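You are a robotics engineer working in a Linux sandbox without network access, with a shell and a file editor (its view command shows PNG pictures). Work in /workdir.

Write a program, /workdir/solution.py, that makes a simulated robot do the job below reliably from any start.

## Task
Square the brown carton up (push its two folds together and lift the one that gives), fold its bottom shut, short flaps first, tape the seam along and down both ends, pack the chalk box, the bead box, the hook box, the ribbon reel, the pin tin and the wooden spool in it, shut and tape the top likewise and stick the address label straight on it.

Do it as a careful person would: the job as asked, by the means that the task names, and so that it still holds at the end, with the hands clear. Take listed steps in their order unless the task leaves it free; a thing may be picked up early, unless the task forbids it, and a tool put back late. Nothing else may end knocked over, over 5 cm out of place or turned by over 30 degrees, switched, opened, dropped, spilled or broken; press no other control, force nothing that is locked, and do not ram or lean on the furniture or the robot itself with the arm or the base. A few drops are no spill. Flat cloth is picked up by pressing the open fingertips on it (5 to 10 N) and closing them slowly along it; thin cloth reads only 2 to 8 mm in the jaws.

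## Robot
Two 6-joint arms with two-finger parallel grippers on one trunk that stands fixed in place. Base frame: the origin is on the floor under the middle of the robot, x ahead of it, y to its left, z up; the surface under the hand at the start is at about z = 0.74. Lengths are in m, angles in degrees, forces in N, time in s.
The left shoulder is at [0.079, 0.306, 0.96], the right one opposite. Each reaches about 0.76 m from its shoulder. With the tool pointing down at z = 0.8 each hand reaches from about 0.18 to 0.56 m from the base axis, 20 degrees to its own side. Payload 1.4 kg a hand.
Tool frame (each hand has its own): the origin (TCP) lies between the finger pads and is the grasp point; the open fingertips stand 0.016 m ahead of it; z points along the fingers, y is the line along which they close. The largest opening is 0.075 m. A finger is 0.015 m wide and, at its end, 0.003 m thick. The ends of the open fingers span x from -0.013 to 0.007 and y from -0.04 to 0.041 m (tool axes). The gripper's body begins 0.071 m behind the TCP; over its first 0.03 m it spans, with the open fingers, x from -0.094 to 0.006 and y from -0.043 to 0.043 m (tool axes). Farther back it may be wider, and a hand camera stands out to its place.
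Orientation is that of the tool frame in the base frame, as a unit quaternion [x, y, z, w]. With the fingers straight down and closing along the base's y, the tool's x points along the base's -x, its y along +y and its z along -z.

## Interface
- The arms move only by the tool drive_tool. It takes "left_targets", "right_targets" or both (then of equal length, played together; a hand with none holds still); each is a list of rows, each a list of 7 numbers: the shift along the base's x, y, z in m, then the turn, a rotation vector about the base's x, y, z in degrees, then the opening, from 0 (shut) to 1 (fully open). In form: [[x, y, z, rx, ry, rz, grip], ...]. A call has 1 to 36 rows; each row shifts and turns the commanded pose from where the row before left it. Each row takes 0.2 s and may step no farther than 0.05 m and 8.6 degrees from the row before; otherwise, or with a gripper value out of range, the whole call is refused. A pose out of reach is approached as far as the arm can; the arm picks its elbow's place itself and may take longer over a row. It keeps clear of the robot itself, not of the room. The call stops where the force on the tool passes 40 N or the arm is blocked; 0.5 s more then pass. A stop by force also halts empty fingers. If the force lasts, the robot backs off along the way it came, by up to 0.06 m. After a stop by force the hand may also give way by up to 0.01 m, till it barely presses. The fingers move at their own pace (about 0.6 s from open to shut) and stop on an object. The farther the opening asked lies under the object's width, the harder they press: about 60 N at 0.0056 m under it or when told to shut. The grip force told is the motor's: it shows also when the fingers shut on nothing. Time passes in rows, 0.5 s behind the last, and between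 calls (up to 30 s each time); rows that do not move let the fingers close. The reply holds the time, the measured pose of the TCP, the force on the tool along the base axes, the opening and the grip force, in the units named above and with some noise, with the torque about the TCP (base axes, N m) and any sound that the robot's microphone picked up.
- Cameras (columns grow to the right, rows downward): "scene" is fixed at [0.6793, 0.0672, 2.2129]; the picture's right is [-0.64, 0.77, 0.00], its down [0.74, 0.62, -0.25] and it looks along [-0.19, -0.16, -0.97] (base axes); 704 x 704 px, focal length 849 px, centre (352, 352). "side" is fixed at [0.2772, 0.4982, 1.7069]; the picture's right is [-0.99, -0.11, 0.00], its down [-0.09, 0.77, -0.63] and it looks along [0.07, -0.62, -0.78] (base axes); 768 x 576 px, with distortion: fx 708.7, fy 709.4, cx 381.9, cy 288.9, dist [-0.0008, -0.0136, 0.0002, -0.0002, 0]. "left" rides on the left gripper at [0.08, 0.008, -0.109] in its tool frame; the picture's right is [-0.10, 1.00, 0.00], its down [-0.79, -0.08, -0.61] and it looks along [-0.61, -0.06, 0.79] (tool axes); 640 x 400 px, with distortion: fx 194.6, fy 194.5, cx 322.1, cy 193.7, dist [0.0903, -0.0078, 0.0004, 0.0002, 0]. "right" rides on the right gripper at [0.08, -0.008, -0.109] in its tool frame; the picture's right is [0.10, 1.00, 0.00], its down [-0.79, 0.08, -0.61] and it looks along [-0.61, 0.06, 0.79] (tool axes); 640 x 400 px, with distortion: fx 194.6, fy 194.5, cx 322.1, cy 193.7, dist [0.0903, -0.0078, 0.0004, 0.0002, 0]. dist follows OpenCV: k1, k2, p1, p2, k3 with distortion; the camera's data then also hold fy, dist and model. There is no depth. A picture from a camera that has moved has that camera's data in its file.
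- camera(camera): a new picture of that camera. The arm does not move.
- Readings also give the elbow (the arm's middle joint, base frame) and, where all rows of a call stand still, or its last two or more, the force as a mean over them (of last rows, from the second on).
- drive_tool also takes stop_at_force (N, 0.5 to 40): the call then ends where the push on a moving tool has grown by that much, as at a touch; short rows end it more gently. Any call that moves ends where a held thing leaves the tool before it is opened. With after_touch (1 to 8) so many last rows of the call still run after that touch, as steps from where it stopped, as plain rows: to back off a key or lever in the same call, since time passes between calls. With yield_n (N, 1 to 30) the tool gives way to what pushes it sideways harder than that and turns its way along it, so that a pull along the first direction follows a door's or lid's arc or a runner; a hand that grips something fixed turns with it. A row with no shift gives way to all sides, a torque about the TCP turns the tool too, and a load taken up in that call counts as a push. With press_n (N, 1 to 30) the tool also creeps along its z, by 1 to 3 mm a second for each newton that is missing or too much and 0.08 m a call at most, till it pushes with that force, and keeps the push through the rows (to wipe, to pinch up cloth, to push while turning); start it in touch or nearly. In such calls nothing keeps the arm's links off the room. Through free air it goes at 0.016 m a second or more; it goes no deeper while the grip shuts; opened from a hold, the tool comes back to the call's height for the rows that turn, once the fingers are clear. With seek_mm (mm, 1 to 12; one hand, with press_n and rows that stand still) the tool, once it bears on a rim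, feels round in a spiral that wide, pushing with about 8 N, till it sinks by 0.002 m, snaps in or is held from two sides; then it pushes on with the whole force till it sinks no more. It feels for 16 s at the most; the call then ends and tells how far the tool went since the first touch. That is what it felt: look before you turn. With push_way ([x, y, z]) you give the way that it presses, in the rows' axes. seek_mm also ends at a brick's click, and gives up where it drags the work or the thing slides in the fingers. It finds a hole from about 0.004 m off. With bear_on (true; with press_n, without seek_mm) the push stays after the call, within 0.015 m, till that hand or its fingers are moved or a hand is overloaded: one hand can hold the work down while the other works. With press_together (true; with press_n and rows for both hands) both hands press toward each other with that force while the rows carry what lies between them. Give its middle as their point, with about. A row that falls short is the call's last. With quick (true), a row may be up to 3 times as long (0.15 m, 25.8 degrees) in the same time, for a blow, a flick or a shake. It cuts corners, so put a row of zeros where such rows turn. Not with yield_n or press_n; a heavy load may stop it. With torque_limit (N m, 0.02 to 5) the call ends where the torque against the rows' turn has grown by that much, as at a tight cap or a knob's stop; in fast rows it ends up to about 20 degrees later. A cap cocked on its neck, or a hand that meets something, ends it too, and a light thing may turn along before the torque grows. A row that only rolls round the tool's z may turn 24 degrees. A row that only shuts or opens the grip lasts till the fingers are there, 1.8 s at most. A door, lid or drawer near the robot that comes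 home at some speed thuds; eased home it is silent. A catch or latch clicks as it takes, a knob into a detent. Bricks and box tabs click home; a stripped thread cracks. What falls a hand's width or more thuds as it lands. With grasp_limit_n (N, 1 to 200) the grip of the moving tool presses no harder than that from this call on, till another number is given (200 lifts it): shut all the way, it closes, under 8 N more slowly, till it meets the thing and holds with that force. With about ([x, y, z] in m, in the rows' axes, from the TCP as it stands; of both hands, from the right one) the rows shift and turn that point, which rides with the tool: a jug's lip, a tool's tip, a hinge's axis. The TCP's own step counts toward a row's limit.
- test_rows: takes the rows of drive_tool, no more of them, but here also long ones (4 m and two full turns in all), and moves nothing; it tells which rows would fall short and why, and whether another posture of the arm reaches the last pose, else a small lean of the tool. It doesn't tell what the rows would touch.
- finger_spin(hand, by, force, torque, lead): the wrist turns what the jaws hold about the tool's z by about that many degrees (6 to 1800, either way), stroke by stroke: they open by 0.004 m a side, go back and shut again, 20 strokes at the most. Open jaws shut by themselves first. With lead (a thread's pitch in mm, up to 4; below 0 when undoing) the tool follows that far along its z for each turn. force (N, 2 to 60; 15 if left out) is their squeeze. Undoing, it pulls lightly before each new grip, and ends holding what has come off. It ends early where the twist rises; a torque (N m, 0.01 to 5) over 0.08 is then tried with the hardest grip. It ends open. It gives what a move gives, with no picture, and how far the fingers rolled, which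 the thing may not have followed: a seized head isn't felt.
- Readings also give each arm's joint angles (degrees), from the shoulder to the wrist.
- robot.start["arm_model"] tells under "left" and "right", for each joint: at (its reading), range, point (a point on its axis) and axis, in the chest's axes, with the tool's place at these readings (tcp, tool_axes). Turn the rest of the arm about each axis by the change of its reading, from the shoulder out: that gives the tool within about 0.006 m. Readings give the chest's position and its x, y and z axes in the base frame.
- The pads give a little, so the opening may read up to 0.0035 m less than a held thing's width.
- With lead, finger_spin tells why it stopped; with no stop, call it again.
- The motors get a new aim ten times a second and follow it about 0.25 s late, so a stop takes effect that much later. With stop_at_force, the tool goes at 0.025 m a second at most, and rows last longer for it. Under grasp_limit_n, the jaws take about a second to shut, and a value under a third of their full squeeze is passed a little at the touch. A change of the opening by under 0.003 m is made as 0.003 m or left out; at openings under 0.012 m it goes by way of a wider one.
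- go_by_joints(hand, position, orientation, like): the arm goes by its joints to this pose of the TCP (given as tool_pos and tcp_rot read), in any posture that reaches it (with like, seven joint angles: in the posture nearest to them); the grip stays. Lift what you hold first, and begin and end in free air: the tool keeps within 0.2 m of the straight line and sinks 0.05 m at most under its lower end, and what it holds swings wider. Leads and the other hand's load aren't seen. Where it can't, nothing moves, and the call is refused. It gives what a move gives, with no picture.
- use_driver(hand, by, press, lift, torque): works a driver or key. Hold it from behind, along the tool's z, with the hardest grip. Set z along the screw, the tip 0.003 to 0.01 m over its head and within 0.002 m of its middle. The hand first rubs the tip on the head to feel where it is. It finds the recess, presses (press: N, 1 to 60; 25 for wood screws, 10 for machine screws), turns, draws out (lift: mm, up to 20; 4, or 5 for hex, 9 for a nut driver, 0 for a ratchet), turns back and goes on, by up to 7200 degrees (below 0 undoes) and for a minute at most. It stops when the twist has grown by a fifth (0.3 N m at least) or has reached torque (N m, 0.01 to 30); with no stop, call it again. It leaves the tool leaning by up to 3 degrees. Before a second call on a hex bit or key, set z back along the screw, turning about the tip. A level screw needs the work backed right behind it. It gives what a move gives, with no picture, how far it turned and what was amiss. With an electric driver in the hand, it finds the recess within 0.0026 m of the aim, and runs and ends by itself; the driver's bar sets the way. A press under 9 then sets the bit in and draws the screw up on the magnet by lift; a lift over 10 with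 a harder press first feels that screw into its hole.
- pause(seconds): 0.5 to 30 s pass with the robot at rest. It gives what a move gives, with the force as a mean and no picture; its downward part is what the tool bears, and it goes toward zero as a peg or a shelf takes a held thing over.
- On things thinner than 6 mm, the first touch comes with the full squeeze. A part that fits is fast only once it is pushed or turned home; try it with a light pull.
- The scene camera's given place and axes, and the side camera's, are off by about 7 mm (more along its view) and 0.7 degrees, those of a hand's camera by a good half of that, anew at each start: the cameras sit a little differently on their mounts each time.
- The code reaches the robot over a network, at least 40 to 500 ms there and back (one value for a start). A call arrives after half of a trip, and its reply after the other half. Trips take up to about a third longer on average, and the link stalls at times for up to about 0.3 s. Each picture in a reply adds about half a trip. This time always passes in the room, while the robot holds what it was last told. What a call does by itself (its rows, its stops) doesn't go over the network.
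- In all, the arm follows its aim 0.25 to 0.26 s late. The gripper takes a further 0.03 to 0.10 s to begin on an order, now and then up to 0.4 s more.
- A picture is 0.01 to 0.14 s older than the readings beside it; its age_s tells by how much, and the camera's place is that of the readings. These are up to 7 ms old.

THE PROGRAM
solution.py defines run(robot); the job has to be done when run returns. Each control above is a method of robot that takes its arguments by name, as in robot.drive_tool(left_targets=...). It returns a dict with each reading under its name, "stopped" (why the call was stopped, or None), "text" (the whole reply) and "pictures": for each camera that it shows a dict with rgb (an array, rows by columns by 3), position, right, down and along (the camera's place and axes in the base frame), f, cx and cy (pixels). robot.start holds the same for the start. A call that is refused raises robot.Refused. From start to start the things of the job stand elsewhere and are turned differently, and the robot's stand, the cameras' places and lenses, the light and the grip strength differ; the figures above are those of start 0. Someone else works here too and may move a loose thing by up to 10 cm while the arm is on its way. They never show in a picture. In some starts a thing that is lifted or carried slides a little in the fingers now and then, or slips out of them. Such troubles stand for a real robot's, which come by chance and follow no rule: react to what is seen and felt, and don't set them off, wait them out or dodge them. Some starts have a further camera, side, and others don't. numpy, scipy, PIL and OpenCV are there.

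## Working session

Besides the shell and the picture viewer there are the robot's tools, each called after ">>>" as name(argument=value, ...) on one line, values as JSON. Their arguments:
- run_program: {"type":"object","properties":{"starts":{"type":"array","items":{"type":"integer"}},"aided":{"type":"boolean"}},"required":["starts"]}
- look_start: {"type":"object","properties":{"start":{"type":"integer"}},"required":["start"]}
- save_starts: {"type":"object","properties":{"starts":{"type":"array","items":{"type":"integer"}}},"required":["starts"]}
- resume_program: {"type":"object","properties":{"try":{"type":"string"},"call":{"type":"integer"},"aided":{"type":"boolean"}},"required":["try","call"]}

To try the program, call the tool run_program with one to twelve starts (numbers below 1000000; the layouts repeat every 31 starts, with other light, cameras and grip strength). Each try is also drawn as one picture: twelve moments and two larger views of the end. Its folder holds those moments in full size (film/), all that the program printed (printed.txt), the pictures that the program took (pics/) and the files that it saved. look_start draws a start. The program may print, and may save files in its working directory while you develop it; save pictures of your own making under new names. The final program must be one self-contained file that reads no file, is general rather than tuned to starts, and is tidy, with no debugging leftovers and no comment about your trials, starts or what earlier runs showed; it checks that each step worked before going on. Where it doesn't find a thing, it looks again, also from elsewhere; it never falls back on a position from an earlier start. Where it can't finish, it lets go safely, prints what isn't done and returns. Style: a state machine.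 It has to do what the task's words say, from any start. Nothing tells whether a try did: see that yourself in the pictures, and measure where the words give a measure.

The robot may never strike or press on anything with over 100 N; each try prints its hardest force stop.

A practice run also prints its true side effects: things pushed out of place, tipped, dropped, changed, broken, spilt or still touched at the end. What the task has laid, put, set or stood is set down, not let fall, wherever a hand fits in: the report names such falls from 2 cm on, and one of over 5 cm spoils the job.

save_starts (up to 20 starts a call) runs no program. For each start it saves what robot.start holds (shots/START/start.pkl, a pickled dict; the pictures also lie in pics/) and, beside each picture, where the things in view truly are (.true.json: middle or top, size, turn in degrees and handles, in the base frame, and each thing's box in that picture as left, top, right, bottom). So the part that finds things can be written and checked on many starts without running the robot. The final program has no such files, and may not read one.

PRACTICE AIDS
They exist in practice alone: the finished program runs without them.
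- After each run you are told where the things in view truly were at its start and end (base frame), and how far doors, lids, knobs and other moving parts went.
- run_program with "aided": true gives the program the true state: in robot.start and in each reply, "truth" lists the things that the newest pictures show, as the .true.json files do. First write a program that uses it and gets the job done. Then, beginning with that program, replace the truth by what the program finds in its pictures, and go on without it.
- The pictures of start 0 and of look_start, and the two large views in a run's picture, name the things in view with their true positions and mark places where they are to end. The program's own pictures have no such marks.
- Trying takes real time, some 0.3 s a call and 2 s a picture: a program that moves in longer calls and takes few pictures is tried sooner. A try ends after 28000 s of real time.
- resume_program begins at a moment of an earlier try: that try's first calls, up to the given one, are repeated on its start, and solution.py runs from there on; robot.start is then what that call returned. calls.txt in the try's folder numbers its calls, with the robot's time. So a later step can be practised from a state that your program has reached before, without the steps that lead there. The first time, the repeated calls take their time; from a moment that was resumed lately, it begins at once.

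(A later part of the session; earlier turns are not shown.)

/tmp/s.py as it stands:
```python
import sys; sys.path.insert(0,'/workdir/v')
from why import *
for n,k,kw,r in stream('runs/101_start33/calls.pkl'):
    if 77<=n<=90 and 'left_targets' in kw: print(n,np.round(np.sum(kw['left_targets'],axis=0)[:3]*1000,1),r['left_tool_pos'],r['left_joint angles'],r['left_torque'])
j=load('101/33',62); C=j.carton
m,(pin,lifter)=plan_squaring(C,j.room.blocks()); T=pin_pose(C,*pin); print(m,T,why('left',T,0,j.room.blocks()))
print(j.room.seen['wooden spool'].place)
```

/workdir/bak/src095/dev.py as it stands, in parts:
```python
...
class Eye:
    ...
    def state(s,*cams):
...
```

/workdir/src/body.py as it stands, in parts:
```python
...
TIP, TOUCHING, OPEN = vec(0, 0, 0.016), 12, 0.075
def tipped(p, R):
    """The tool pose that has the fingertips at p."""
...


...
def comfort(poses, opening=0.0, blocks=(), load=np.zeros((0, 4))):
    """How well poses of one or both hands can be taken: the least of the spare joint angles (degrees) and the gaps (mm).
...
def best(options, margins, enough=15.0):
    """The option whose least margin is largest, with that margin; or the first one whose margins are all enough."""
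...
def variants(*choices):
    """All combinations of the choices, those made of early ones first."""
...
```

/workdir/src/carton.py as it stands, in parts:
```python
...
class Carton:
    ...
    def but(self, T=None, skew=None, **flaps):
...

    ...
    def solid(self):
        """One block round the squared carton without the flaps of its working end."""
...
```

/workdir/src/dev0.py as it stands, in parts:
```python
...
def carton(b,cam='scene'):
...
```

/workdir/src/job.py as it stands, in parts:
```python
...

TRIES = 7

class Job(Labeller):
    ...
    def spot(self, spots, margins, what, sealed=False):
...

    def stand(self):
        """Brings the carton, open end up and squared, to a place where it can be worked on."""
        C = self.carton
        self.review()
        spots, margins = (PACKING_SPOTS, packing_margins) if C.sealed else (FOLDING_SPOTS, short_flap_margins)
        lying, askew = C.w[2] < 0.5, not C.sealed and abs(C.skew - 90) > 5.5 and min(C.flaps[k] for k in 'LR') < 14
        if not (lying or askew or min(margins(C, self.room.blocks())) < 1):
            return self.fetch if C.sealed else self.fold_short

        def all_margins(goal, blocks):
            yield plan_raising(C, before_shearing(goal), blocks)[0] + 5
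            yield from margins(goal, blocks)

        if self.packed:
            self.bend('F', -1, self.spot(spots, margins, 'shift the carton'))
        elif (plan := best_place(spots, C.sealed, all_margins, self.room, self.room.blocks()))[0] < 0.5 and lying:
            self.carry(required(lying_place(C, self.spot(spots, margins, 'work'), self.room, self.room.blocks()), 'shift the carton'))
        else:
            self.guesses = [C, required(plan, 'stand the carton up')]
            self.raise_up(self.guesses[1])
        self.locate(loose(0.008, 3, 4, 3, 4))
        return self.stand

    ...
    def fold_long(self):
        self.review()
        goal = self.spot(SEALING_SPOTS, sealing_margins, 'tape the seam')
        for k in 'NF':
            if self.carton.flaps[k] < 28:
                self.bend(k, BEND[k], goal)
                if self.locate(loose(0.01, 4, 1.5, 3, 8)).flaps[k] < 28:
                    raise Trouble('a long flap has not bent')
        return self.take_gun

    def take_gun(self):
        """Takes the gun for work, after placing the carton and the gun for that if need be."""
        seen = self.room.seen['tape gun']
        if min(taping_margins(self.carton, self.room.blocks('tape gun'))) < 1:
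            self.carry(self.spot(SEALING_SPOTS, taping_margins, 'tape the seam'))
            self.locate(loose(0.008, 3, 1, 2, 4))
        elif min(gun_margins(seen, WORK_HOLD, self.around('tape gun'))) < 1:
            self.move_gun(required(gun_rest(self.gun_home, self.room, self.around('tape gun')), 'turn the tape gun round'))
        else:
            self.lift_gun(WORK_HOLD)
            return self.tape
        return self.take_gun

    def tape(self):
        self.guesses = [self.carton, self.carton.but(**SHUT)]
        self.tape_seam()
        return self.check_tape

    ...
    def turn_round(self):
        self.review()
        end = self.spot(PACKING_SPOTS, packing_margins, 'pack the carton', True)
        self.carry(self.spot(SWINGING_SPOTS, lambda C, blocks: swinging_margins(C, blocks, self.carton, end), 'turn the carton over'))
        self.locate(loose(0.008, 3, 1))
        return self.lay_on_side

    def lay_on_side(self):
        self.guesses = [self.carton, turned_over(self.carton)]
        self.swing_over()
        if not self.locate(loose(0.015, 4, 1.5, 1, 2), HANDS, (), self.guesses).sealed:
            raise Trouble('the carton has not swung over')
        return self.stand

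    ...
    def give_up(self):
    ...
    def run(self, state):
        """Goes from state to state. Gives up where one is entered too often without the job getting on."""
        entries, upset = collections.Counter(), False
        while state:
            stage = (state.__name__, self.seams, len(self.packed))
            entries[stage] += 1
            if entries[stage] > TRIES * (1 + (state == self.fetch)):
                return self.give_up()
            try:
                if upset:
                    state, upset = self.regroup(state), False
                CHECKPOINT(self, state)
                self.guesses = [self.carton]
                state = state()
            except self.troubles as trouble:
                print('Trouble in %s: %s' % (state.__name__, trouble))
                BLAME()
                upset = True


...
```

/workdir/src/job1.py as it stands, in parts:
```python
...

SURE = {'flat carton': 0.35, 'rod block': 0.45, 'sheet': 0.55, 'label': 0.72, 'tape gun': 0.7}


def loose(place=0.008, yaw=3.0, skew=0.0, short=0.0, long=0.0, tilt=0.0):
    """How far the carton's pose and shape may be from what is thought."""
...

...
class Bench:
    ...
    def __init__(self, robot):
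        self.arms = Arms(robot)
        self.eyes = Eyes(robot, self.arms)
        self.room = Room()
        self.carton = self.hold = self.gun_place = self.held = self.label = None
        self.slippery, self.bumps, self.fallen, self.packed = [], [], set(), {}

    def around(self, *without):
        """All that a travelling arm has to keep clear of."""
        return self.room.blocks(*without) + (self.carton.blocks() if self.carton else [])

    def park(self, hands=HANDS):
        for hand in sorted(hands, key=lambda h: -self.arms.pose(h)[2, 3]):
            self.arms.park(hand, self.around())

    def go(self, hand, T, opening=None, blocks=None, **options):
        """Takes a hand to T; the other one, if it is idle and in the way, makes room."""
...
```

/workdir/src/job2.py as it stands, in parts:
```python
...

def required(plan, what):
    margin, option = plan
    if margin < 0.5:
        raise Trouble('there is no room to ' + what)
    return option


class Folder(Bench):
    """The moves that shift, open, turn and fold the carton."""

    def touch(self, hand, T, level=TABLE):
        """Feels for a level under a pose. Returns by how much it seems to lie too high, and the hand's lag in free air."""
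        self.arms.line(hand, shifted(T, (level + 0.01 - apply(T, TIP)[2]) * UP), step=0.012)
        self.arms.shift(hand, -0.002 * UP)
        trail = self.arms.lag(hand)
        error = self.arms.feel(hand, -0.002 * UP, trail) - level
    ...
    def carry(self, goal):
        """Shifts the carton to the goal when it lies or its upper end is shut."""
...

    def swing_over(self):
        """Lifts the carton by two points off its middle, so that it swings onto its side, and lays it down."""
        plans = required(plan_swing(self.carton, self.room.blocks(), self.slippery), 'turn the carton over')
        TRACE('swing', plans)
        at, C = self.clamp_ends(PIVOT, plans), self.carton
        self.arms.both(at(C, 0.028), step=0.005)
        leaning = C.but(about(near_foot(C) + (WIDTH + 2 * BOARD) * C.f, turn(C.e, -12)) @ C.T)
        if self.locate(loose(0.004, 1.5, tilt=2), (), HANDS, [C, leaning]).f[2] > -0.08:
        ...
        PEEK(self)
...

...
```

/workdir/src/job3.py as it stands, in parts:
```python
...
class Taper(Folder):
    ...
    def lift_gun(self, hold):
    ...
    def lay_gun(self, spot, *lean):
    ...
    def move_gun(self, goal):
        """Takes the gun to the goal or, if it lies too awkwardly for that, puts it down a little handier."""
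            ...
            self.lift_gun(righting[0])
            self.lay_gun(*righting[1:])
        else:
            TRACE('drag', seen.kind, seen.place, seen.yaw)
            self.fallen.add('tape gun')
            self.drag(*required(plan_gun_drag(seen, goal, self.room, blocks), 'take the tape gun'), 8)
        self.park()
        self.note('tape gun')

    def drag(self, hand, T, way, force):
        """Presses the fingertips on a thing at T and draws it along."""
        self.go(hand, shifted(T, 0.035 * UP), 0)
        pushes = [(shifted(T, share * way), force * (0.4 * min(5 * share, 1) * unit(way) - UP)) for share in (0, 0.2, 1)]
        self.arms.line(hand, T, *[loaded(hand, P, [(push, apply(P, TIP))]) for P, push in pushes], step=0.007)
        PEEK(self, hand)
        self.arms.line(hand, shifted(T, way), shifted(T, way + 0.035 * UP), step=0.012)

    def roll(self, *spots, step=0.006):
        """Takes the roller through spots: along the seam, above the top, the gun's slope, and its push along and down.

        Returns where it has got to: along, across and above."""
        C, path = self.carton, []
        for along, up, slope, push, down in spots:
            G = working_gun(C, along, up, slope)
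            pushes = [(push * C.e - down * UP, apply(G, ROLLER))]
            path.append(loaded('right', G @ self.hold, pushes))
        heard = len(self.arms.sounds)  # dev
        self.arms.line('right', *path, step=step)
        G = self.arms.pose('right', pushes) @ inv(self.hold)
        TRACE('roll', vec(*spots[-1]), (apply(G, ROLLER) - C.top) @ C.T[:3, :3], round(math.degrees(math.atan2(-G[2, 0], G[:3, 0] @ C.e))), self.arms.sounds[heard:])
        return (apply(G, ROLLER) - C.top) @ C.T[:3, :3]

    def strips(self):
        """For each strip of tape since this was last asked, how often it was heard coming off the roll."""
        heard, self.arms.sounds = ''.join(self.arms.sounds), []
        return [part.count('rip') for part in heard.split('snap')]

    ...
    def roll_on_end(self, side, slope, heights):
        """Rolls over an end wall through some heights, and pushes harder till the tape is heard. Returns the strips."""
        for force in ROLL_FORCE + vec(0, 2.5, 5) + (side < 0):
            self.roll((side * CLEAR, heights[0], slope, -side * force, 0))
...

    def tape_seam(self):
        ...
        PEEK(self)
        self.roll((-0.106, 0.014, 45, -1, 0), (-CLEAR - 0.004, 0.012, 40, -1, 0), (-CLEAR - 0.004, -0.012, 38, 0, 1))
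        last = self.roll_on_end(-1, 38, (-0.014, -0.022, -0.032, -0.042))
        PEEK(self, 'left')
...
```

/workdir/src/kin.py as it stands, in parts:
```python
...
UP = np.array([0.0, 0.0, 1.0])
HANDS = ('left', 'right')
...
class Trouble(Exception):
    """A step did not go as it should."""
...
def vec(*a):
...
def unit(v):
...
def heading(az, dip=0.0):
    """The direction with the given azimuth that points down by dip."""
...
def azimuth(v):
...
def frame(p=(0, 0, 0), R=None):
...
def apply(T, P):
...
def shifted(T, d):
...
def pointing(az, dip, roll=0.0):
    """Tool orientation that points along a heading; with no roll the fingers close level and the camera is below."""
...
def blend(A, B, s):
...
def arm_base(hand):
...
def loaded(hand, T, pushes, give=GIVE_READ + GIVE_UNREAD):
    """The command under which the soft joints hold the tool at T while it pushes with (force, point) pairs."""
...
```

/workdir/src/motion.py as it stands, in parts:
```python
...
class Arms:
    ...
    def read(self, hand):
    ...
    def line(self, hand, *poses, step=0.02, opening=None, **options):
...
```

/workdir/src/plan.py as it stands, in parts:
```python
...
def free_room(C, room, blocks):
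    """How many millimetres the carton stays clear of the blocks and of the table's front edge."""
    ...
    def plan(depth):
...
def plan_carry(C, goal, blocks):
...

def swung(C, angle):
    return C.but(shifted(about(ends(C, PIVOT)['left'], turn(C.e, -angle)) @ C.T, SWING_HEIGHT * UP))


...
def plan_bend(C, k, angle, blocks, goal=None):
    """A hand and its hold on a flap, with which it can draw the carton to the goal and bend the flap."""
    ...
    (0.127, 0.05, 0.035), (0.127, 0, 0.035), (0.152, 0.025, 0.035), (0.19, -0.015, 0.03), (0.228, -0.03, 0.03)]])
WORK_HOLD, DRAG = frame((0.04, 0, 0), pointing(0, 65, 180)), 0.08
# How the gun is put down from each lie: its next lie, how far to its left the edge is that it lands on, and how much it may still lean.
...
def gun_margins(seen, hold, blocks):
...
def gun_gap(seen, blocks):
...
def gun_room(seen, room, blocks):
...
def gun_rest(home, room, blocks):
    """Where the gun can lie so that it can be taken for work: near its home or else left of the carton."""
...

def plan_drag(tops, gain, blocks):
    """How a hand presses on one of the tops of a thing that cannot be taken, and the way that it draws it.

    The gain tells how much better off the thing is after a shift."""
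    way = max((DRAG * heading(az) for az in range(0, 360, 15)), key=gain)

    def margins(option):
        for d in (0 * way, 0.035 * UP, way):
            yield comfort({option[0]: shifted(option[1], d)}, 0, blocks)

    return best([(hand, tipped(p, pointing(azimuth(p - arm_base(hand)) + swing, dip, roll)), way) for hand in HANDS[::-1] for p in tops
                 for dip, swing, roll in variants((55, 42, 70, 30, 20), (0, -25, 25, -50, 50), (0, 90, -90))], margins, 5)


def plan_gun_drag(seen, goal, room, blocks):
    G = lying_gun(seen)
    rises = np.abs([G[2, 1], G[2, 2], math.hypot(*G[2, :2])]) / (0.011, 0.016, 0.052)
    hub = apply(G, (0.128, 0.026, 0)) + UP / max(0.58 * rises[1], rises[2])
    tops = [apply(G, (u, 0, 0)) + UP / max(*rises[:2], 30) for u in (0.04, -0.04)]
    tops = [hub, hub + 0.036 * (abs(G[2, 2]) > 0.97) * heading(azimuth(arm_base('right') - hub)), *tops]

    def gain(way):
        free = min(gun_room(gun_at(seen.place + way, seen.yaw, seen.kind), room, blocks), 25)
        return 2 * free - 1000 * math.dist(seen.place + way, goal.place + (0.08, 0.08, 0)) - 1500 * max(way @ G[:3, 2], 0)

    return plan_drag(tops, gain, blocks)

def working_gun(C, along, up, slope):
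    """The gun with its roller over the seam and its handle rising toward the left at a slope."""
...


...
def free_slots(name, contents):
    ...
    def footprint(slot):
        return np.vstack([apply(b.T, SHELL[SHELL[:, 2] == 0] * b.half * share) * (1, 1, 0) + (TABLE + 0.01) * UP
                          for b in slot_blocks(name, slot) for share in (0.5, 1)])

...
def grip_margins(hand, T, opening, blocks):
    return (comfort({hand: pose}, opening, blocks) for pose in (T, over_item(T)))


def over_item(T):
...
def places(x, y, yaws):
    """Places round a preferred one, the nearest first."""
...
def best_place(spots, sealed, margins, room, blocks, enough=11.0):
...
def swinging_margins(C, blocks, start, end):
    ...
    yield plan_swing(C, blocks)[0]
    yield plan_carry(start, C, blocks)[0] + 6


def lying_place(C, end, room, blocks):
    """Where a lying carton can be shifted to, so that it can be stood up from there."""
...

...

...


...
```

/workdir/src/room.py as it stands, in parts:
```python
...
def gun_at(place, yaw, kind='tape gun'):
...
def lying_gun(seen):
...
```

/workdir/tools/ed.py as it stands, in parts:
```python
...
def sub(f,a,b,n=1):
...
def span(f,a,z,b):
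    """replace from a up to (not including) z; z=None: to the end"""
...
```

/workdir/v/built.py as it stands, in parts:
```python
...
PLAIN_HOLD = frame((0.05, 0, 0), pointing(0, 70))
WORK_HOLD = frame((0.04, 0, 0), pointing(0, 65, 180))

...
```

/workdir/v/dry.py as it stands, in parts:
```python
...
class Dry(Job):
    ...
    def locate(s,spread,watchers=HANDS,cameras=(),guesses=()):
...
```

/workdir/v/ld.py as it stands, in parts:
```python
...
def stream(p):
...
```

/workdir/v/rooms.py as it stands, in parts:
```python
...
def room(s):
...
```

```bash
cd /workdir && cat > v/g84.py <<'X'
import sys; sys.path.insert(0,'v')
from ld import *
import json
from PIL import Image
def view_of(d,info):
    i,T,hid,sp,pv=info
    f=glob.glob(f'{d}/pics/*_*.png'); 
    return i,T,hid,sp,pv
run=sys.argv[1]; d='/workdir/runs/%s_start%s'%tuple(run.split('/'))
last=None
for n,name,a,k,info,S,t in stream(d+'/finds.pkl'):
    if 'gun' in name and int(sys.argv[2])<=n<=int(sys.argv[3]):
        if n!=last and t: print('truth',{a:t[a] for a in t if a in('centre','yaw','tilt','size')})
        last=n
        print(n,info[0],name,round(S.score,2),S.place,round(S.yaw))
X
python3 v/g84.py 108/84 285 300; python3 v/g84.py 108/81 730 768 | awk '$0~/truth/ || $0~/ (0\.[6-9][0-9]*|1\.[0-9]*) \[/'; tools/tr.sh 108/81 722 790 t | grep "drag\|right"; grep -l "View(" v/*.py | head -20 | tr '\n' ' '
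```

```text
truth {'centre': [0.628, -0.363, 1.009], 'size': [0.307, 0.125, 0.058], 'yaw': 27.0, 'tilt': 94}
291 105 tape gun 0.34 [ 0.584 -0.237  0.769] 135
291 105 tape gun on its roll 0.8 [ 0.649 -0.189  0.771] -85
291 105 tape gun on its roller 0.89 [ 0.649 -0.19   0.759] -85
291 105 tape gun upside down 0.48 [ 0.649 -0.202  0.766] 95
truth {'centre': [0.657, -0.269, 0.786], 'size': [0.307, 0.125, 0.058], 'yaw': -86.0, 'tilt': 90}
299 108 tape gun 0.41 [ 0.646 -0.173  0.769] -80
299 108 tape gun on its roll 0.79 [ 0.647 -0.175  0.771] -86
299 108 tape gun on its roller 0.9 [ 0.649 -0.177  0.759] -86
299 108 tape gun upside down 0.44 [ 0.647 -0.186  0.766] -266
truth {'centre': [0.404, -0.452, 0.816], 'size': [0.307, 0.125, 0.058], 'yaw': 38.0, 'tilt': 0}
732 234 tape gun 0.93 [ 0.869 -0.471  0.769] 174
truth {'centre': [0.404, -0.452, 0.816], 'size': [0.307, 0.125, 0.058], 'yaw': 38.0, 'tilt': 0}
733 235 tape gun 0.93 [ 0.869 -0.471  0.769] 174
truth {'centre': [0.776, -0.479, 0.769], 'size': [0.307, 0.125, 0.058], 'yaw': 167.0, 'tilt': 0}
740 237 tape gun 0.96 [ 0.867 -0.476  0.769] 168
truth {'centre': [0.75, -0.489, 0.783], 'size': [0.307, 0.125, 0.058], 'yaw': 164.0, 'tilt': 14}
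746 239 tape gun 0.93 [ 0.839 -0.503  0.769] 161
truth {'centre': [0.677, -0.496, 0.769], 'size': [0.307, 0.125, 0.058], 'yaw': 159.0, 'tilt': 0}
752 241 tape gun 0.96 [ 0.766 -0.508  0.769] 160
truth {'centre': [0.611, -0.479, 0.769], 'size': [0.307, 0.125, 0.058], 'yaw': 159.0, 'tilt': 0}
758 243 tape gun 0.96 [ 0.7   -0.491  0.769] 159
truth {'centre': [0.541, -0.461, 0.769], 'size': [0.307, 0.125, 0.058], 'yaw': 159.0, 'tilt': 0}
764 245 tape gun 0.96 [ 0.63  -0.474  0.769] 160
truth {'centre': [0.539, -0.46, 0.769], 'size': [0.307, 0.125, 0.058], 'yaw': 159.0, 'tilt': 0}
766 246 tape gun 0.92 [ 0.63  -0.475  0.769] 159
    drag tape gun [ 0.8687 -0.4714  0.769 ] 173.9958
    drag tape gun [ 0.8667 -0.4764  0.769 ] 168.2364
    drag tape gun [ 0.8387 -0.5034  0.769 ] 161.1978
    drag tape gun [ 0.7657 -0.5084  0.769 ] 160.0068
    drag tape gun [ 0.6997 -0.4914  0.769 ] 159.4554
    righting tape gun [ 0.6297 -0.4744  0.769 ] 159.5436 [ 0.595 -0.475  0.769] -135 (0, 0)
  see@766 tape gun right 0.92 [-3  3] 0
  see@766 tape gun on its roll right 0.20 None None
  see@766 tape gun on its roller right 0.23 None None
  see@766 tape gun upside down right 0.40 None None
  see@781 tape gun right 0.75 [-1 -1] 1
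v/built.py v/c1.py v/c9.py v/d1.py v/f1.py v/items.py v/k2.py v/r1.py 
```

```bash
cd /workdir && sed -n '/^class Route/,/^class Arms/p' src/motion.py; sed -n '/def travel/,$p' src/motion.py; cat v/dry.py | cut -c1-260; cat tools/dr.sh; cat tools/ed.py
```

```text
class Route:
    """Finds joint angles on a way between two sets of them. Away from its ends, the room on it is at least the berth."""

    def __init__(self, start, goal, room, berth, rng):
        self.start, self.goal, self.room, self.berth, self.rng = start, goal, room, berth, rng
        self.ends = [(q, min(room(q), berth) - 0.004) for q in (start, goal)]

    def clear(self, *way):
        for a, b in zip(way, way[1:]):
            n = int(joint_distance(a, b) / 2.0) + 1
            for i in sorted(range(1, n + 1), key=lambda k: -(k & -k)):
                q = a + (b - a) * i / n
                if self.room(q) < min([self.berth] + [least + 0.001 * joint_distance(q, end) for end, least in self.ends]):
                    return False
        return True

    def near(self, q, spread):
        q = q + spread * self.rng.normal(size=6) * vec(12, 10, 14, 16, 18, 25)
        return np.clip(q, Q_LOW + vec(8, 8, 27, 8, 8, 8), Q_HIGH - 8)

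    def find(self, vias):
        for way in [[self.start, self.goal]] + [[self.start, via, self.goal] for via in vias]:
            if self.clear(*way):
                return way
        trees = [[[self.start]], [[self.goal]]]
        for k in range(1000):
            tree, opposite = trees[k % 2], trees[1 - k % 2]
            branch = tree[self.rng.integers(len(tree)) if k > 60 else 0]
            q = self.near(branch[-1] + vec(0, -9, -3, 0, 0, 0), self.rng.uniform(0.3, 1.6))
            if self.clear(branch[-1], q):
                tree.append(branch + [q])
                for rest in sorted(opposite, key=lambda way: joint_distance(q, way[-1]))[:2]:
                    if self.clear(q, rest[-1]):
                        return self.tightened((tree[-1] + rest[::-1])[::-1 if k % 2 else 1])
        return None

    def tightened(self, way):
        """The way with its corners left out or drawn in as far as it stays clear."""
        for k in range(600):
            if len(way) == 2:
                break
            i = 1 + k % (len(way) - 2)
            a, corner, b = way[i - 1:i + 2]
            q = self.near(corner + self.rng.random(6) ** 3 * (a + self.rng.random() * (b - a) - corner), 0.2)
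            if k % 100 < 10 and self.clear(a, b):
                del way[i]
            elif sum(joint_distance(end, corner) - joint_distance(end, q) for end in (a, b)) > 1 and self.clear(a, q, b):
                way[i] = q
        return way


class Arms:
    def travel(self, hand, T, blocks, opening=None, step=0.036, via=None):
        """Takes a hand to T through free air, by way of another pose if that helps."""
        if opening is not None:
            self.opening[hand] = opening
        shape, beside, vias = self.shape(hand), self.balls(other(hand)), [] if via is None else [ik(hand, via)]

        def room(q):
            balls = arm_balls(hand, q, shape)
            return min(room_gap(balls, blocks), self_gap(hand, balls), arms_gap(balls, beside) - 0.015, wrist_radius(q) - 0.07)

        routes = (Route(self.joints(hand), reach(hand, T), room, berth, self.rng) for berth in (0.035, 0.015))
        way = next(filter(None, (route.find([q for q in vias if spare(hand, q) > 0]) for route in routes)), None)
        if not way:
            raise Trouble('no clear way for the %s arm' % hand)
        self.run({hand: [P for a, b in zip(way, way[1:]) for P in by_joints(hand, a, b, step, 7.5 * step / 0.036)]})

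    def park(self, hand, blocks):
        if np.abs(self.joints(hand) - PARK[hand]).max() > 6:
            self.travel(hand, fk(hand, PARK[hand]), blocks)
            if gap(self.pose(hand), self.cmd[hand])[0] > 0.012:
                TRACE('astray', hand, gap(self.pose(hand), self.cmd[hand]))
                self.halted([hand])

    def withdraw(self, hand, blocks):
        """Takes a hand out of tight quarters, by short straight moves that gain the most room."""
        shape, beside = self.shape(hand), self.balls(other(hand))

        def crowding(T):
            q = ik(hand, T)
            if spare(hand, q) < -2:
                return math.inf
            balls = arm_balls(hand, q, shape)
            gaps = np.minimum(distances(balls[:, :3], blocks), balls[:, 2] - TABLE) - balls[:, 3]
            return (np.maximum(0.02 - np.append(gaps, [self_gap(hand, balls) - 0.01, arms_gap(balls, beside) - 0.02] * 3), 0) ** 2).sum()

        for _ in range(7):
            T = self.pose(hand)
            if crowding(T) < 1e-4:
                break
            ways = [UP, -T[:3, 2]] + [heading(az, dip) for az in range(0, 360, 45) for dip in (0, -45)]
            way = min(ways, key=lambda d: sum(crowding(shifted(T, s * d)) for s in (0.01, 0.02, 0.03, 0.04)) * (1 - 0.15 * d[2]))
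            self.play({hand: between(T, shifted(T, 0.03 * way), 0.01)})
"""kinematic dry run: dry.py [-v] seed layouts..."""
import sys,time,builtins,traceback; sys.path[:0]=['/workdir/src','/workdir/v']
import kin; V='-v' in sys.argv; A=[a for a in sys.argv[1:] if a!='-v']
NOTES=[]
def TR(*a):
    if V: print('   ',*[np.round(x,3) if isinstance(x,(float,np.ndarray)) else x for x in a])
kin.TRACE=TR
from job import *
import job as J,job2,job3,job4,job5,job1
from rooms import room,flat
class Bot:
    class Refused(Exception): pass
    def __init__(s): s.T={h:chain(READ_BASES[h],vec(18*SIDE[h],7,103,70,0,0))[-1] for h in HANDS}; s.w=dict.fromkeys(HANDS,.075); s.obj=dict.fromkeys(HANDS,0); s.t=0
    def pause(s,**k):
        r=dict(stopped=None,text='')
        for h in HANDS: r.update({h+'_tool_pos':s.T[h][:3,3],h+'_tcp_rot':Rot.from_matrix(s.T[h][:3,:3]).as_quat(),h+'_grip_width':s.w[h],h+'_force':[0,0,0]})
        return r
    def drive_tool(s,**k):
        for h in HANDS:
            for r in k.get(h+'_targets',[]):
                s.T[h]=frame(s.T[h][:3,3]+r[:3],spin(r[3:6])@s.T[h][:3,:3]); s.t+=.2
                if r[6]>0: s.obj[h]=0
                s.w[h]=max(r[6]*OPEN,s.obj[h])
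        s.t+=.8; return s.pause()
class Dry(Job):
    def survey(s):
        s.arms.true_up({h:Truing(h,s.rng.normal(size=23)*(seed>0)) for h in HANDS}); s.room=room(s.lay); s.carton=flat(s.lay); s.gun_home=s.room.seen['tape gun']; s.eyes.scene_eye=vec(.68,.07,2.2)
        s.arms.feel=lambda h,step,trail:(s.arms.shift(h,3*step),s.arms.tip(h)[2]+(0.004 if step[:2].any() else -0.002))[1]
        g=s.arms.grip
        def grip(h,o,**k):
            if o==0: s.arms.robot.obj[h]=s.wide
            g(h,o,**k)
        s.arms.grip=grip; s.park(); return s.clear_bench
    def locate(s,spread,watchers=HANDS,cameras=(),guesses=()):
        for h in watchers: s.eyes.watch(h,s.carton.middle,.16,s.around()) or NOTES.append('nowatch')
        if len(guesses)==2 and guesses[1].f[2]<-0.08 and abs(guesses[1].w[2])>.5: s.carton=guesses[1]
        elif watchers: d=np.zeros(11); d[[0,1,5]]=s.rng.normal(size=3)*(.004,.004,1.2)*(seed>0); s.carton=s.carton.nudged(d)
        if s.carton.flaps['N']==88: s.carton=s.carton.but(**SHUT)
        return s.carton
    def review(s): pass
    def open_up(s): Job.open_up(s); s.carton=s.carton.but(skew=72)
    def note(s,*a): pass
    def approach(s,h,n,hover,o): s.go(h,hover(s.room.seen[n]),o); s.wide=0.021 if 'gun' in n else s.wide; return s.room.seen[n]
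    def pinch(s,h,f): s.wide=.0035; Job.pinch(s,h,f)
    def lift_item(s,n,take): s.wide=girth(s.room.seen[n].kind,take[1]); s.lifts+=1; Job.lift_item(s,n,take)
    def strips(s): return [5]
    def peel(s): s.wide=0; Job.peel(s)
    def views_of_label(s,p): yield type('V',(),dict(camera=''))
    def find_label(s): return label_place(s.carton)
job5.search_hanging=lambda v,L:(1,np.eye(4))
rq=job2.required
def req(plan,what):
    if plan[0]<4 and what!='take an item': NOTES.append('%s %.0f'%(what,plan[0]))
    return rq(plan,what)
for m in (J,job2,job3,job4,job5): m.required=req
builtins.PEEK=lambda *a:None
builtins.BLAME=lambda: print('     at','<'.join('%s:%d'%(f.name,f.lineno) for f in traceback.extract_tb(sys.exc_info()[2])[:1:-1]))
def CP(j,st):
    t=time.process_time(); 
    if t-j.t>12: NOTES.append('cpu %s %.0f'%(j.st,t-j.t))
    j.t,j.st=t,st.__name__; V and print('==',st.__name__)
builtins.CHECKPOINT=CP
J.TRIES=4
def make(l):
    j=Dry(Bot()); j.lay=l; j.rng=np.random.default_rng(seed*100+l); j.lifts=0; j.t=time.process_time(); return j
seed=int(A[0]) if A else 0
if __name__=='__main__':
  for l in map(int,A[1:]):
    t=time.process_time(); NOTES.clear(); j=make(l); out=[]; real=builtins.print
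    if not V: builtins.print=lambda *a:out.append(' '.join(map(str,a)))
    try: j.run(j.survey)
    except Exception: out.append(''.join(traceback.format_exc().splitlines(True)[-5:]))
    builtins.print=real
    print(l,'t%.0f cpu%.0f lifts%d'%(j.arms.robot.t,time.process_time()-t,j.lifts),'; '.join(dict.fromkeys(NOTES)),'|',' '.join(o.strip()[:20 if o.startswith('Not') else 500] for o in dict.fromkeys(out)),flush=True)
#!/bin/bash
# dr.sh seed layouts... : dry runs, prints only those with remarks
export OMP_NUM_THREADS=1 OPENBLAS_NUM_THREADS=1; s=$1; shift; L=(${@:-$(seq 0 30)}); A=(); B=()
for i in ${!L[@]}; do if ((i%2)); then A+=(${L[i]}); else B+=(${L[i]}); fi; done
python3 /workdir/v/dry.py $s ${A[@]} > /tmp/d0.txt 2>&1 & python3 /workdir/v/dry.py $s ${B[@]} > /tmp/d1.txt 2>&1; wait
cat /tmp/d0.txt /tmp/d1.txt | grep -v "lifts[0-9]*  | Done" | sed 's/there is no room to/NR/g; s/required:[0-9]*<req:[0-9]*<//g; s/Trouble in //g' | cut -c1-330
"""usage: from ed import sub"""
def sub(f,a,b,n=1):
    p='/workdir/src/'+f+'.py'; s=open(p).read()
    assert s.count(a)>=1 and (n==0 or s.count(a)==n),(f,s.count(a),a[:70])
    open(p,'w').write(s.replace(a,b))
def span(f,a,z,b):
    """replace from a up to (not including) z; z=None: to the end"""
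    p='/workdir/src/'+f+'.py'; s=open(p).read(); assert s.count(a)==1,(f,s.count(a),a)
    i=s.index(a); j=len(s) if z is None else s.index(z,i+len(a))
    open(p,'w').write(s[:i]+b+s[j:])
```

```bash
cd /workdir && grep -n "required(" src/job*.py | grep -v "^src/job2.py:9" | cut -c1-60 | wc -l; grep -n "class Trouble" -A3 src/*.py | head; sed -n 30,96p src/job2.py | grep -n "def unmoved" -A12; cat src/job5.py | sed -n 5,90p
```

```text
20
src/kin.py:24:class Trouble(Exception):
src/kin.py-25-    """A step did not go as it should."""
src/kin.py-26-
src/kin.py-27-
25:    def unmoved(self, spread):
26-        """Checks with all cameras that the carton is still where the hands have come for it."""
27-        was = self.carton
28-        d, a = gap(was.T, self.locate(spread, (), HANDS).T)
29-        if d > 0.012 or a > 5:
30-            raise Trouble('the carton has been moved')
31-        return self.carton
32-
33-    def pin_lower_layer(self, pin):
34-        """Sets the left fingertips on the strip of the lower layer that shows under the upper one; returns their pose."""
35-        arms, height = self.arms, 0.0022
36-        error, trail = self.touch('left', shifted(pin_pose(self.carton, *pin), 0.018 * self.carton.w))
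37-        for beyond in (0.003, 0.004, 0.005, 0.003, 0.006):

class Labeller(Packer):
    """The moves that peel the label off its feeder and stick it on."""

    def peel(self):
        arms = self.arms
        hold = label_hold(*required(plan_label(self.room.seen['label'], self.carton, self.room.blocks('label')), 'take the label'))
        self.park(['right'])
        T = on_feeder(self.approach('left', 'label', lambda seen: over_label(on_feeder(seen) @ hold), 0.035)) @ hold
        ahead = unit(T[:3, 2] * (1, 1, 0))
        arms.line('left', shifted(T, -0.035 * ahead), step=0.012)
        arms.settle('left', arms.cmd['left'])
        arms.shift('left', 0.035 * ahead, step=0.008)
        arms.grip('left', 0, grasp_limit_n=60)
        PEEK(self, 'left')
        self.label, arms.load['left'] = hold, np.array([[*apply(inv(hold), (0.01, 0, -0.025)), 0.045]])
        self.room.seen['feeder'] = self.room.seen.pop('label')
        for _ in range(4):
            arms.shift('left', 0.0175 * UP + 0.0035 * ahead, step=0.005)
            TRACE('peel', arms.force('left'), arms.width('left'), arms.sounds[-2:])
        arms.shift('left', 0.05 * UP)

    def views_of_label(self, place):
        yield self.eyes.look('scene', True)
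        for skip in (0, 25, 50):
            if self.eyes.watch('right', place, 0.08, self.around(), skip, distances=(0.24, 0.3)):
                yield self.eyes.look('right', True)

    def show_label(self):
        """Holds the label over the carton and returns the hand's pose on it as it is seen there."""
        C, sight = self.carton, self.eyes.scene_eye - self.carton.top
        L = frame(C.top + 0.046 * sight / sight[2] + 0.04 * UP + 0.008 * C.e, rz(C.yaw))
        self.park(['right'])
        self.go('left', L @ self.label, step=0.02)
        for view in self.views_of_label(L[:3, 3] - 0.035 * UP):
            score, slide = search_hanging(view, between_pads(L, self.label))
            TRACE('hanging', view.camera, score, slide[:2, 3], azimuth(slide[:3, 0]))
            if score > 0.62:
                return inv(slide) @ self.label if abs(azimuth(slide[:3, 0])) > 2.2 else shifted(self.label, -0.5 * slide[:3, 3])
        self.label, self.arms.load['left'] = None, NO_LOAD
        self.room.seen['label'] = self.room.seen.pop('feeder')
        raise Trouble('the label is not in the fingers')

    def lay_label(self):
        arms, hold = self.arms, self.show_label()
        C = self.unmoved(loose(0.005, 2))
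        goal = label_place(C)
        T = goal @ hold
        R = required(plan_dab(C, T, self.room.blocks()), 'press the label on')
        arms.travel('right', dab(goal, R, (0.06, 0), 0.06), self.around(), 0)
        arms.line('left', shifted(T, 0.08 * UP + 0.012 * C.e), shifted(T, 0.055 * UP + 0.012 * C.e), step=0.005)
        self.labelled = True
        arms.line('left', shifted(T, 0.005 * UP), step=0.005)
        self.touch('right', dab(goal, R, (0.025, 0)), C.top[2])
        PEEK(self, 'right')
        self.label, arms.load['left'] = None, NO_LOAD
        arms.grip('left', 0.012)
        arms.line('left', shifted(T, 0.008 * UP - 0.04 * C.e), shifted(T, 0.04 * UP - 0.07 * C.e), step=0.008)
        arms.line('right', dab(goal, R, (0.025, 0)), dab(goal, R, (0.025, 0), 0.05), step=0.012)

    def find_label(self):
        C = self.carton
        for view in self.views_of_label(label_place(C)[:3, 3]):
            seen = search(view, 'stuck label', label_place(C)[:3, 3], 0.05, C.yaw, 30, floor=C.top[2])
            TRACE('stuck', view.camera, seen.score, apply(inv(label_place(C)), seen.place), seen.yaw - C.yaw)
            if seen.score > 0.65:
                return seen.T
        raise Trouble('the label is not to be seen on the carton')

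    def dab_label(self):
        """Presses the label on all over. Returns by how much it is askew."""
        C = self.carton
        L, R = self.find_label(), required(plan_dab(C, None, self.room.blocks()), 'press the label on')
        spots = [(x, y) for x in (0.01, 0.03, 0.048, -0.01, -0.03, -0.048) for y in (0, -0.027, 0.027)]
        self.go('right', dab(L, R, spots[0], 0.04), 0)
        L = shifted(L, self.touch('right', dab(L, R, spots[0]), C.top[2])[0] * UP)
        for spot in spots:
            self.arms.line('right', *[dab(L, R, spot, *press) for press in ((0.008, 0), (0.003, 0), (0, 3), (0, 7), (0, 7))])
            TRACE('dab', self.arms.force('right'))
            self.arms.line('right', dab(L, R, spot, 0.002), dab(L, R, spot, 0.008))
        self.arms.shift('right', 0.04 * UP)
        return wrap(azimuth(L[:3, 0]) - C.yaw)
```

```bash
cd /workdir && cat > v/e1.py <<'X'
import sys,re; sys.path.insert(0,'tools')
from ed import *
# --- required becomes a method with a threshold that gives a little
span('job2','def required(plan, what):','class Folder','')
for f in ('job','job2','job3','job4','job5'):
    p='/workdir/src/%s.py'%f; s=open(p).read(); open(p,'w').write(re.sub(r'(?<![.\w])required\(','self.required(',s))
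sub('job1','''        self.slippery, self.bumps, self.fallen, self.packed = [], [], set(), {}
''','''        self.slippery, self.bumps, self.fallen, self.packed = [], [], set(), {}
        self.least = LEAST_MARGIN

    def required(self, plan, what):
        """The option of a plan that has margin enough. Each time that one has not, a little less is asked for."""
        margin, option = plan
        if margin < self.least:
            self.least = max(self.least - 2.5, -9)
            raise Trouble('there is no room to ' + what)
        return option
''')
sub('job1',"'tape gun': 0.7}\n","'tape gun': 0.7}\nLEAST_MARGIN = 0.5\n")
# --- dragging
span('plan','def plan_drag(tops, gain, blocks):','def working_gun','''def gun_tops(seen, way):
    """The points by which a gun can be drawn along. If it stands on edge, the fingers get behind its roll."""
    G = lying_gun(seen)
    rises = np.abs([G[2, 1], G[2, 2], math.hypot(*G[2, :2])]) / (0.011, 0.016, 0.052)
    behind = unit(UP - 0.7 * abs(G[2, 1]) * (unit(way) @ heading(seen.yaw)) * heading(seen.yaw))
    hub = apply(G, (0.128, 0.026, 0)) + behind / max(0.58 * rises[1], rises[2])
    handle = [apply(G, (u, 0, 0)) + UP / max(*rises[:2], 30) for u in (0.04, -0.04)]
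    return [hub, hub + 0.036 * (abs(G[2, 2]) > 0.97) * heading(azimuth(arm_base('right') - hub)), *handle]


def plan_gun_drag(seen, goal, room, blocks):
    def gain(way):
        free = min(gun_room(gun_at(seen.place + way, seen.yaw, seen.kind), room, blocks), 25)
        return 2 * free - 1000 * math.dist(seen.place + way, goal.place + (0.08, 0.08, 0)) - 1500 * max(way @ lying_gun(seen)[:3, 2], 0)

    return plan_drag(functools.partial(gun_tops, seen), gain, blocks)


''')
sub('plan','WORK_HOLD, DRAG = frame((0.04, 0, 0), pointing(0, 65, 180)), 0.08','WORK_HOLD = frame((0.04, 0, 0), pointing(0, 65, 180))')
sub('plan','''def swung(C, angle):''','''def plan_drag(tops, gain, blocks):
    """How a hand presses on one of the tops of a thing that cannot be taken, and the way that it draws it.

    Tops and gain depend on that way. The gain tells how much better off the thing is after it."""
    def options(way):
        return [(hand, tipped(p, pointing(azimuth(p - arm_base(hand)) + swing, dip, roll)), way) for hand in HANDS[::-1] for p in tops(way)
                for dip, swing, roll in variants((55, 42, 70, 30, 20), (0, -25, 25, -50, 50), (0, 90, -90))]

    def margins(option):
        hand, T, way = option
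        for d in (0 * way, 0.035 * UP, way):
            yield comfort({hand: shifted(T, d)}, 0, blocks)

    ways = sorted((0.08 * heading(az) for az in range(0, 360, 15)), key=gain, reverse=True)
    return best((option for way in ways[:5] for option in options(way)), margins, 5)


def plan_carton_drag(C, goal, room, blocks):
    def gain(way):
        return 2 * min(free_room(C.but(shifted(C.T, way)), room, blocks), 15) - 1000 * math.dist(C.middle + way, goal.middle)

    return plan_drag(lambda way: [C.top - 0.3 * way + along * C.e for along in (0, 0.06, -0.06)], gain, blocks + [C.solid()])


def swung(C, angle):''')
span('job3','    def drag(self, hand, T, way, force):','    def roll(self','')
sub('job2','''    def swing_over(self):''','''    def drag(self, hand, T, way, force):
        """Presses the fingertips on a thing at T and draws it along."""
        self.go(hand, shifted(T, 0.035 * UP), 0)
        pushes = [(shifted(T, share * way), force * (0.4 * min(5 * share, 1) * unit(way) - UP)) for share in (0, 0.2, 1)]
        self.arms.line(hand, T, *[loaded(hand, P, [(push, apply(P, TIP))]) for P, push in pushes], step=0.007)
        PEEK(self, hand)
        self.arms.line(hand, shifted(T, way), shifted(T, way + 0.035 * UP), step=0.012)

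    def shift_carton(self, goal):
        """Takes the standing carton to the goal or part of the way: between two fingertips, by a long flap or under one fingertip."""
        C, blocks = self.carton, self.room.blocks()
        bends = [(k, BEND[k] if C.flaps[k] > 10 else -1) for k in 'FN' if C.flaps[k] < 70]

        def means():
            for part in (C.but(blend(C.T, goal.T, share)) for share in (1, 0.5, 0.25)):
                if min(C.flaps.values()) > 28:
                    yield plan_carry(C, part, blocks)[0], functools.partial(self.carry, part)
                for bend in bends:
                    yield plan_bend(C, *bend, blocks, part)[0], functools.partial(self.bend, *bend, part)
            if not bends:
                margin, option = plan_carton_drag(C, goal, self.room, blocks)
                yield margin, functools.partial(self.drag, *option, 12)

        self.required(best(means(), lambda plan: plan[:1], LEAST_MARGIN), 'shift the carton')[1]()
        self.locate(loose(0.012, 4, 1.5, 3, 6))

    def swing_over(self):''')
sub('job3','''            self.lay_gun(*righting[1:])
        else:
''','''            self.lay_gun(*righting[1:])
        elif away := clear_of_gun(self.carton, seen, self.room):
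            self.fallen.add('tape gun')
            self.shift_carton(away)
        else:
''')
sub('plan','''def lying_place(''','''def clear_of_gun(C, seen, room):
    """Where a standing carton that hems the gun in can be shifted to, if anywhere."""
    def margins(goal, blocks):
        yield (gun_gap(seen, [goal.solid()]) - now - 20) / 5
        yield 14 - 40 * math.dist(goal.middle[:2], FOLDING_SPOTS[0][0])
        yield 3 * (gun_gap(seen, [C.but(blend(C.T, goal.T, 0.3)).solid()]) - now)
        yield plan_carry(goal, goal, blocks)[0] + 5

    now = gun_gap(seen, [C.solid()])
    if C.w[2] > 0.5 and now < 50:
        margin, goal = best_place(places(*C.middle[:2], C.yaw + vec(0, -12, 12)), C.sealed, margins, room, room.blocks(), 8)
        return goal if margin > 1 else None


def lying_place(''')
sub('plan','yield plan_carry(start, C, blocks)[0] + 6','yield max(plan_carry(start, C, blocks)[0] + 6, 2)')
# --- states
sub('job','''    def stand(self):''','''    def placed(self, spots, margins, what, *without):
        """Whether the carton stands well for some work. If not, it is shifted."""
        if min(margins(self.carton, self.room.blocks(*without))) > self.least:
            return True
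        self.shift_carton(self.spot(spots, margins, what))

    def stand(self):''')
sub('job','min(margins(C, self.room.blocks())) < 1):','min(margins(C, self.room.blocks())) < self.least + 0.5):')
sub('job',"self.bend('F', -1, self.spot(spots, margins, 'shift the carton'))","self.shift_carton(self.spot(spots, margins, 'work'))")
sub('job',"""            if self.carton.flaps[k] < 28:
                self.bend(k, BEND[k], goal)""","""            if self.carton.flaps[k] < 28:
                if plan_bend(self.carton, k, BEND[k], self.room.blocks(), goal)[0] < self.least:
                    self.shift_carton(goal)
                self.bend(k, BEND[k], goal)""")
span('job',"        seen = self.room.seen['tape gun']\n        if min(taping","    def tape(self):","""        if min(gun_margins(self.room.seen['tape gun'], WORK_HOLD, self.around('tape gun'))) < self.least or 'tape gun' in self.fallen:
            self.move_gun(self.required(gun_rest(self.gun_home, self.room, self.around('tape gun')), 'turn the tape gun round'))
        elif self.placed(SEALING_SPOTS, taping_margins, 'tape the seam', 'tape gun'):
            self.lift_gun(WORK_HOLD)
            return self.tape
        return self.take_gun

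""")
span('job',"        self.carry(self.spot(SWINGING_SPOTS","    def lay_on_side","""        margins = functools.partial(swinging_margins, start=self.carton, end=end)
        return self.lay_on_side if self.placed(SWINGING_SPOTS, margins, 'turn the carton over') else self.turn_round

""")
span('job','        entries, upset = collections.Counter(), False','            try:\n                if upset','''        efforts, upset, progress = collections.Counter(), False, None
        while state:
            if progress != (progress := (self.seams, len(self.packed))):
                efforts, self.least = collections.Counter(), LEAST_MARGIN
            efforts[state.__name__] += 3 if upset else 1
            if efforts[state.__name__] > PATIENCE:
                return self.give_up()
''')
sub('job','TRIES = 7','PATIENCE = 26')
# --- tape
sub('job3','for force in ROLL_FORCE + vec(0, 2.5, 5) + (side < 0):','for force in ROLL_FORCE + (vec(0, 2.5, 5) if side > 0 else vec(0.5, 2.5)):')
sub('job3','(-CLEAR - 0.004, 0.012, 40, -1, 0), (-CLEAR - 0.004, -0.012, 38, 0, 1))','(-CLEAR - 0.002, 0.014, 40, -1, 0), (-CLEAR - 0.002, -0.002, 38, 0, 1))')
sub('job3','(-0.014, -0.022, -0.032, -0.042)','(-0.007, -0.015, -0.024, -0.033, -0.042)')
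# --- items
sub('plan','for share in (0.5, 1)])','for share in (0, 0.5, 1)])')
sub('plan','return (comfort({hand: pose}, opening, blocks) for pose in (T, over_item(T)))','return (comfort({hand: pose}, width, blocks) for pose, width in ((T, opening), (over_item(T), opening), (T, opening - 0.022)))')
X
python3 v/e1.py && grep -n "def hand_balls" -B2 -A22 src/body.py && sed -n '/^class Carton/,$p' src/carton.py | grep -A12 "def solid\|def blocks" && cat v/rooms.py | cut -c1-220 | head -30
```

```text
42-
43-
44:def hand_balls(opening):
45-    """Balls (x, y, z, radius) that fill the hand; the first TOUCHING of them are the fingers."""
46-    return np.vstack([FINGERS + np.sign(FINGERS) * (0, opening / 2, 0, 0), PALM])
47-
48-
49-def arm_balls(hand, q, shape):
50-    """Balls of the hand's shape and of the arm's links in the base frame."""
51-    shoulder, elbow, pitch, yaw, tool = chain(BASES[hand], q)
52-    s, e, p = shoulder[:3, 3], elbow[:3, 3], pitch[:3, 3]
53-    bend = apply(elbow, (0.04, 0, FORE[1]))
54-    links = [(*yaw[:3, 3], 0.036), (*apply(yaw, (0, 0, 0.063)), 0.035), (*p, 0.043)]
55-    links += [(*(p + (bend - p) * t), r) for t, r in ((0.25, 0.042), (0.5, 0.044), (0.75, 0.058), (1.0, 0.07))]
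56-    links += [(*e, 0.052)] + [(*(s + (e - s) * t), 0.04) for t in (0.75, 0.5, 0.25)] + [(*s, 0.058)]
57-    return np.vstack([np.column_stack([apply(tool, shape[:, :3]), shape[:, 3]]), links])
58-
59-
60-def room_gap(balls, blocks):
61-    """The least distance between the balls and the table or any of the blocks."""
62-    P, r = balls[:, :3], balls[:, 3]
63-    return (np.minimum(P[:, 2] - TABLE, distances(P, blocks)) - r).min()
64-
65-
66-def as_read(hand, balls):
    def blocks(self, without=''):
        """The boards: for each side its flap at the working end, its wall and its other flap."""
        out = []
        for k in SIDES:
            p, n, t = self.hinge(k)
            for i, (root, way, angle, size) in enumerate([
                    (p, self.w, self.flaps[k], FLAP), (p, -self.w, 0, 2 * RIM[k]),
                    (p - 2 * RIM[k] * self.w, -self.w, 90 * self.sealed, FLAP)]):
                c, s = cos_sin(angle)
                along, outward = c * way + s * n, s * way - c * n
                T = frame(root + size / 2 * along + BOARD / 2 * outward, np.column_stack([t, along, outward]))
                if i or k not in without:
                    out.append(Block(T, (SPAN[k] - (SLOT if i != 1 else 0), size / 2, BOARD / 2), True))
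--
    def solid(self):
        """One block round the squared carton without the flaps of its working end."""
        open_end = 0 if self.sealed else FLAP / 2
        half = vec(LENGTH / 2, WIDTH / 2, RIM['N'] + open_end) + BOARD
        return Block(frame(self.middle - open_end * self.w, self.T[:3, :3]), half, True)
import sys,pickle,time; sys.path.insert(0,'/workdir/src'); sys.path.insert(0,'/workdir/v')
from room import *
from lay import things
from c1 import flat
np.set_printoptions(precision=3,suppress=True,linewidth=200)
OUT=pickle.load(open('/workdir/v/d5.pkl','rb'))
def room(s):
    R=Room(); T=things(s)
    for n,S in OUT[s].items():
        t=T.get('address label' if n=='label' else n)
        if t and n!='rod block': R.seen[n]=Sighting(n,vec(*t['centre'][:2],t['foot_top_z'][1]),t['yaw'])
        elif S.score>{'tape gun':0.8,'rod block':0.45,'sheet':0.5}.get(n,9): R.seen[n]=S; S.kind=n
    R.anchor()
    if 'tape gun' not in R.seen: G=R.bench@R.LANDMARKS['tape gun']; R.seen['tape gun']=Sighting('tape gun',G[:3,3]+0.057*UP,azimuth(G[:3,0]))
    g=R.seen['tape gun']; R.seen['tape gun']=gun_at(g.place,g.yaw)
    return R
if __name__=='__main__':
    for s in range(31): R=room(s); print(s,R.bench[:2,3],round(azimuth(R.bench[:3,0])),len(R.seen),end=' | ')
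    T=frame((0.4,-0.2,0.9),pointing(10,60)); B=R.blocks(); t=time.time()
    for i in range(1000): comfort({'right':T},0,B)
    print(time.time()-t,len(B),pointing(20,50,30)-axes(heading(20,50),heading(110))@rz(30))
```

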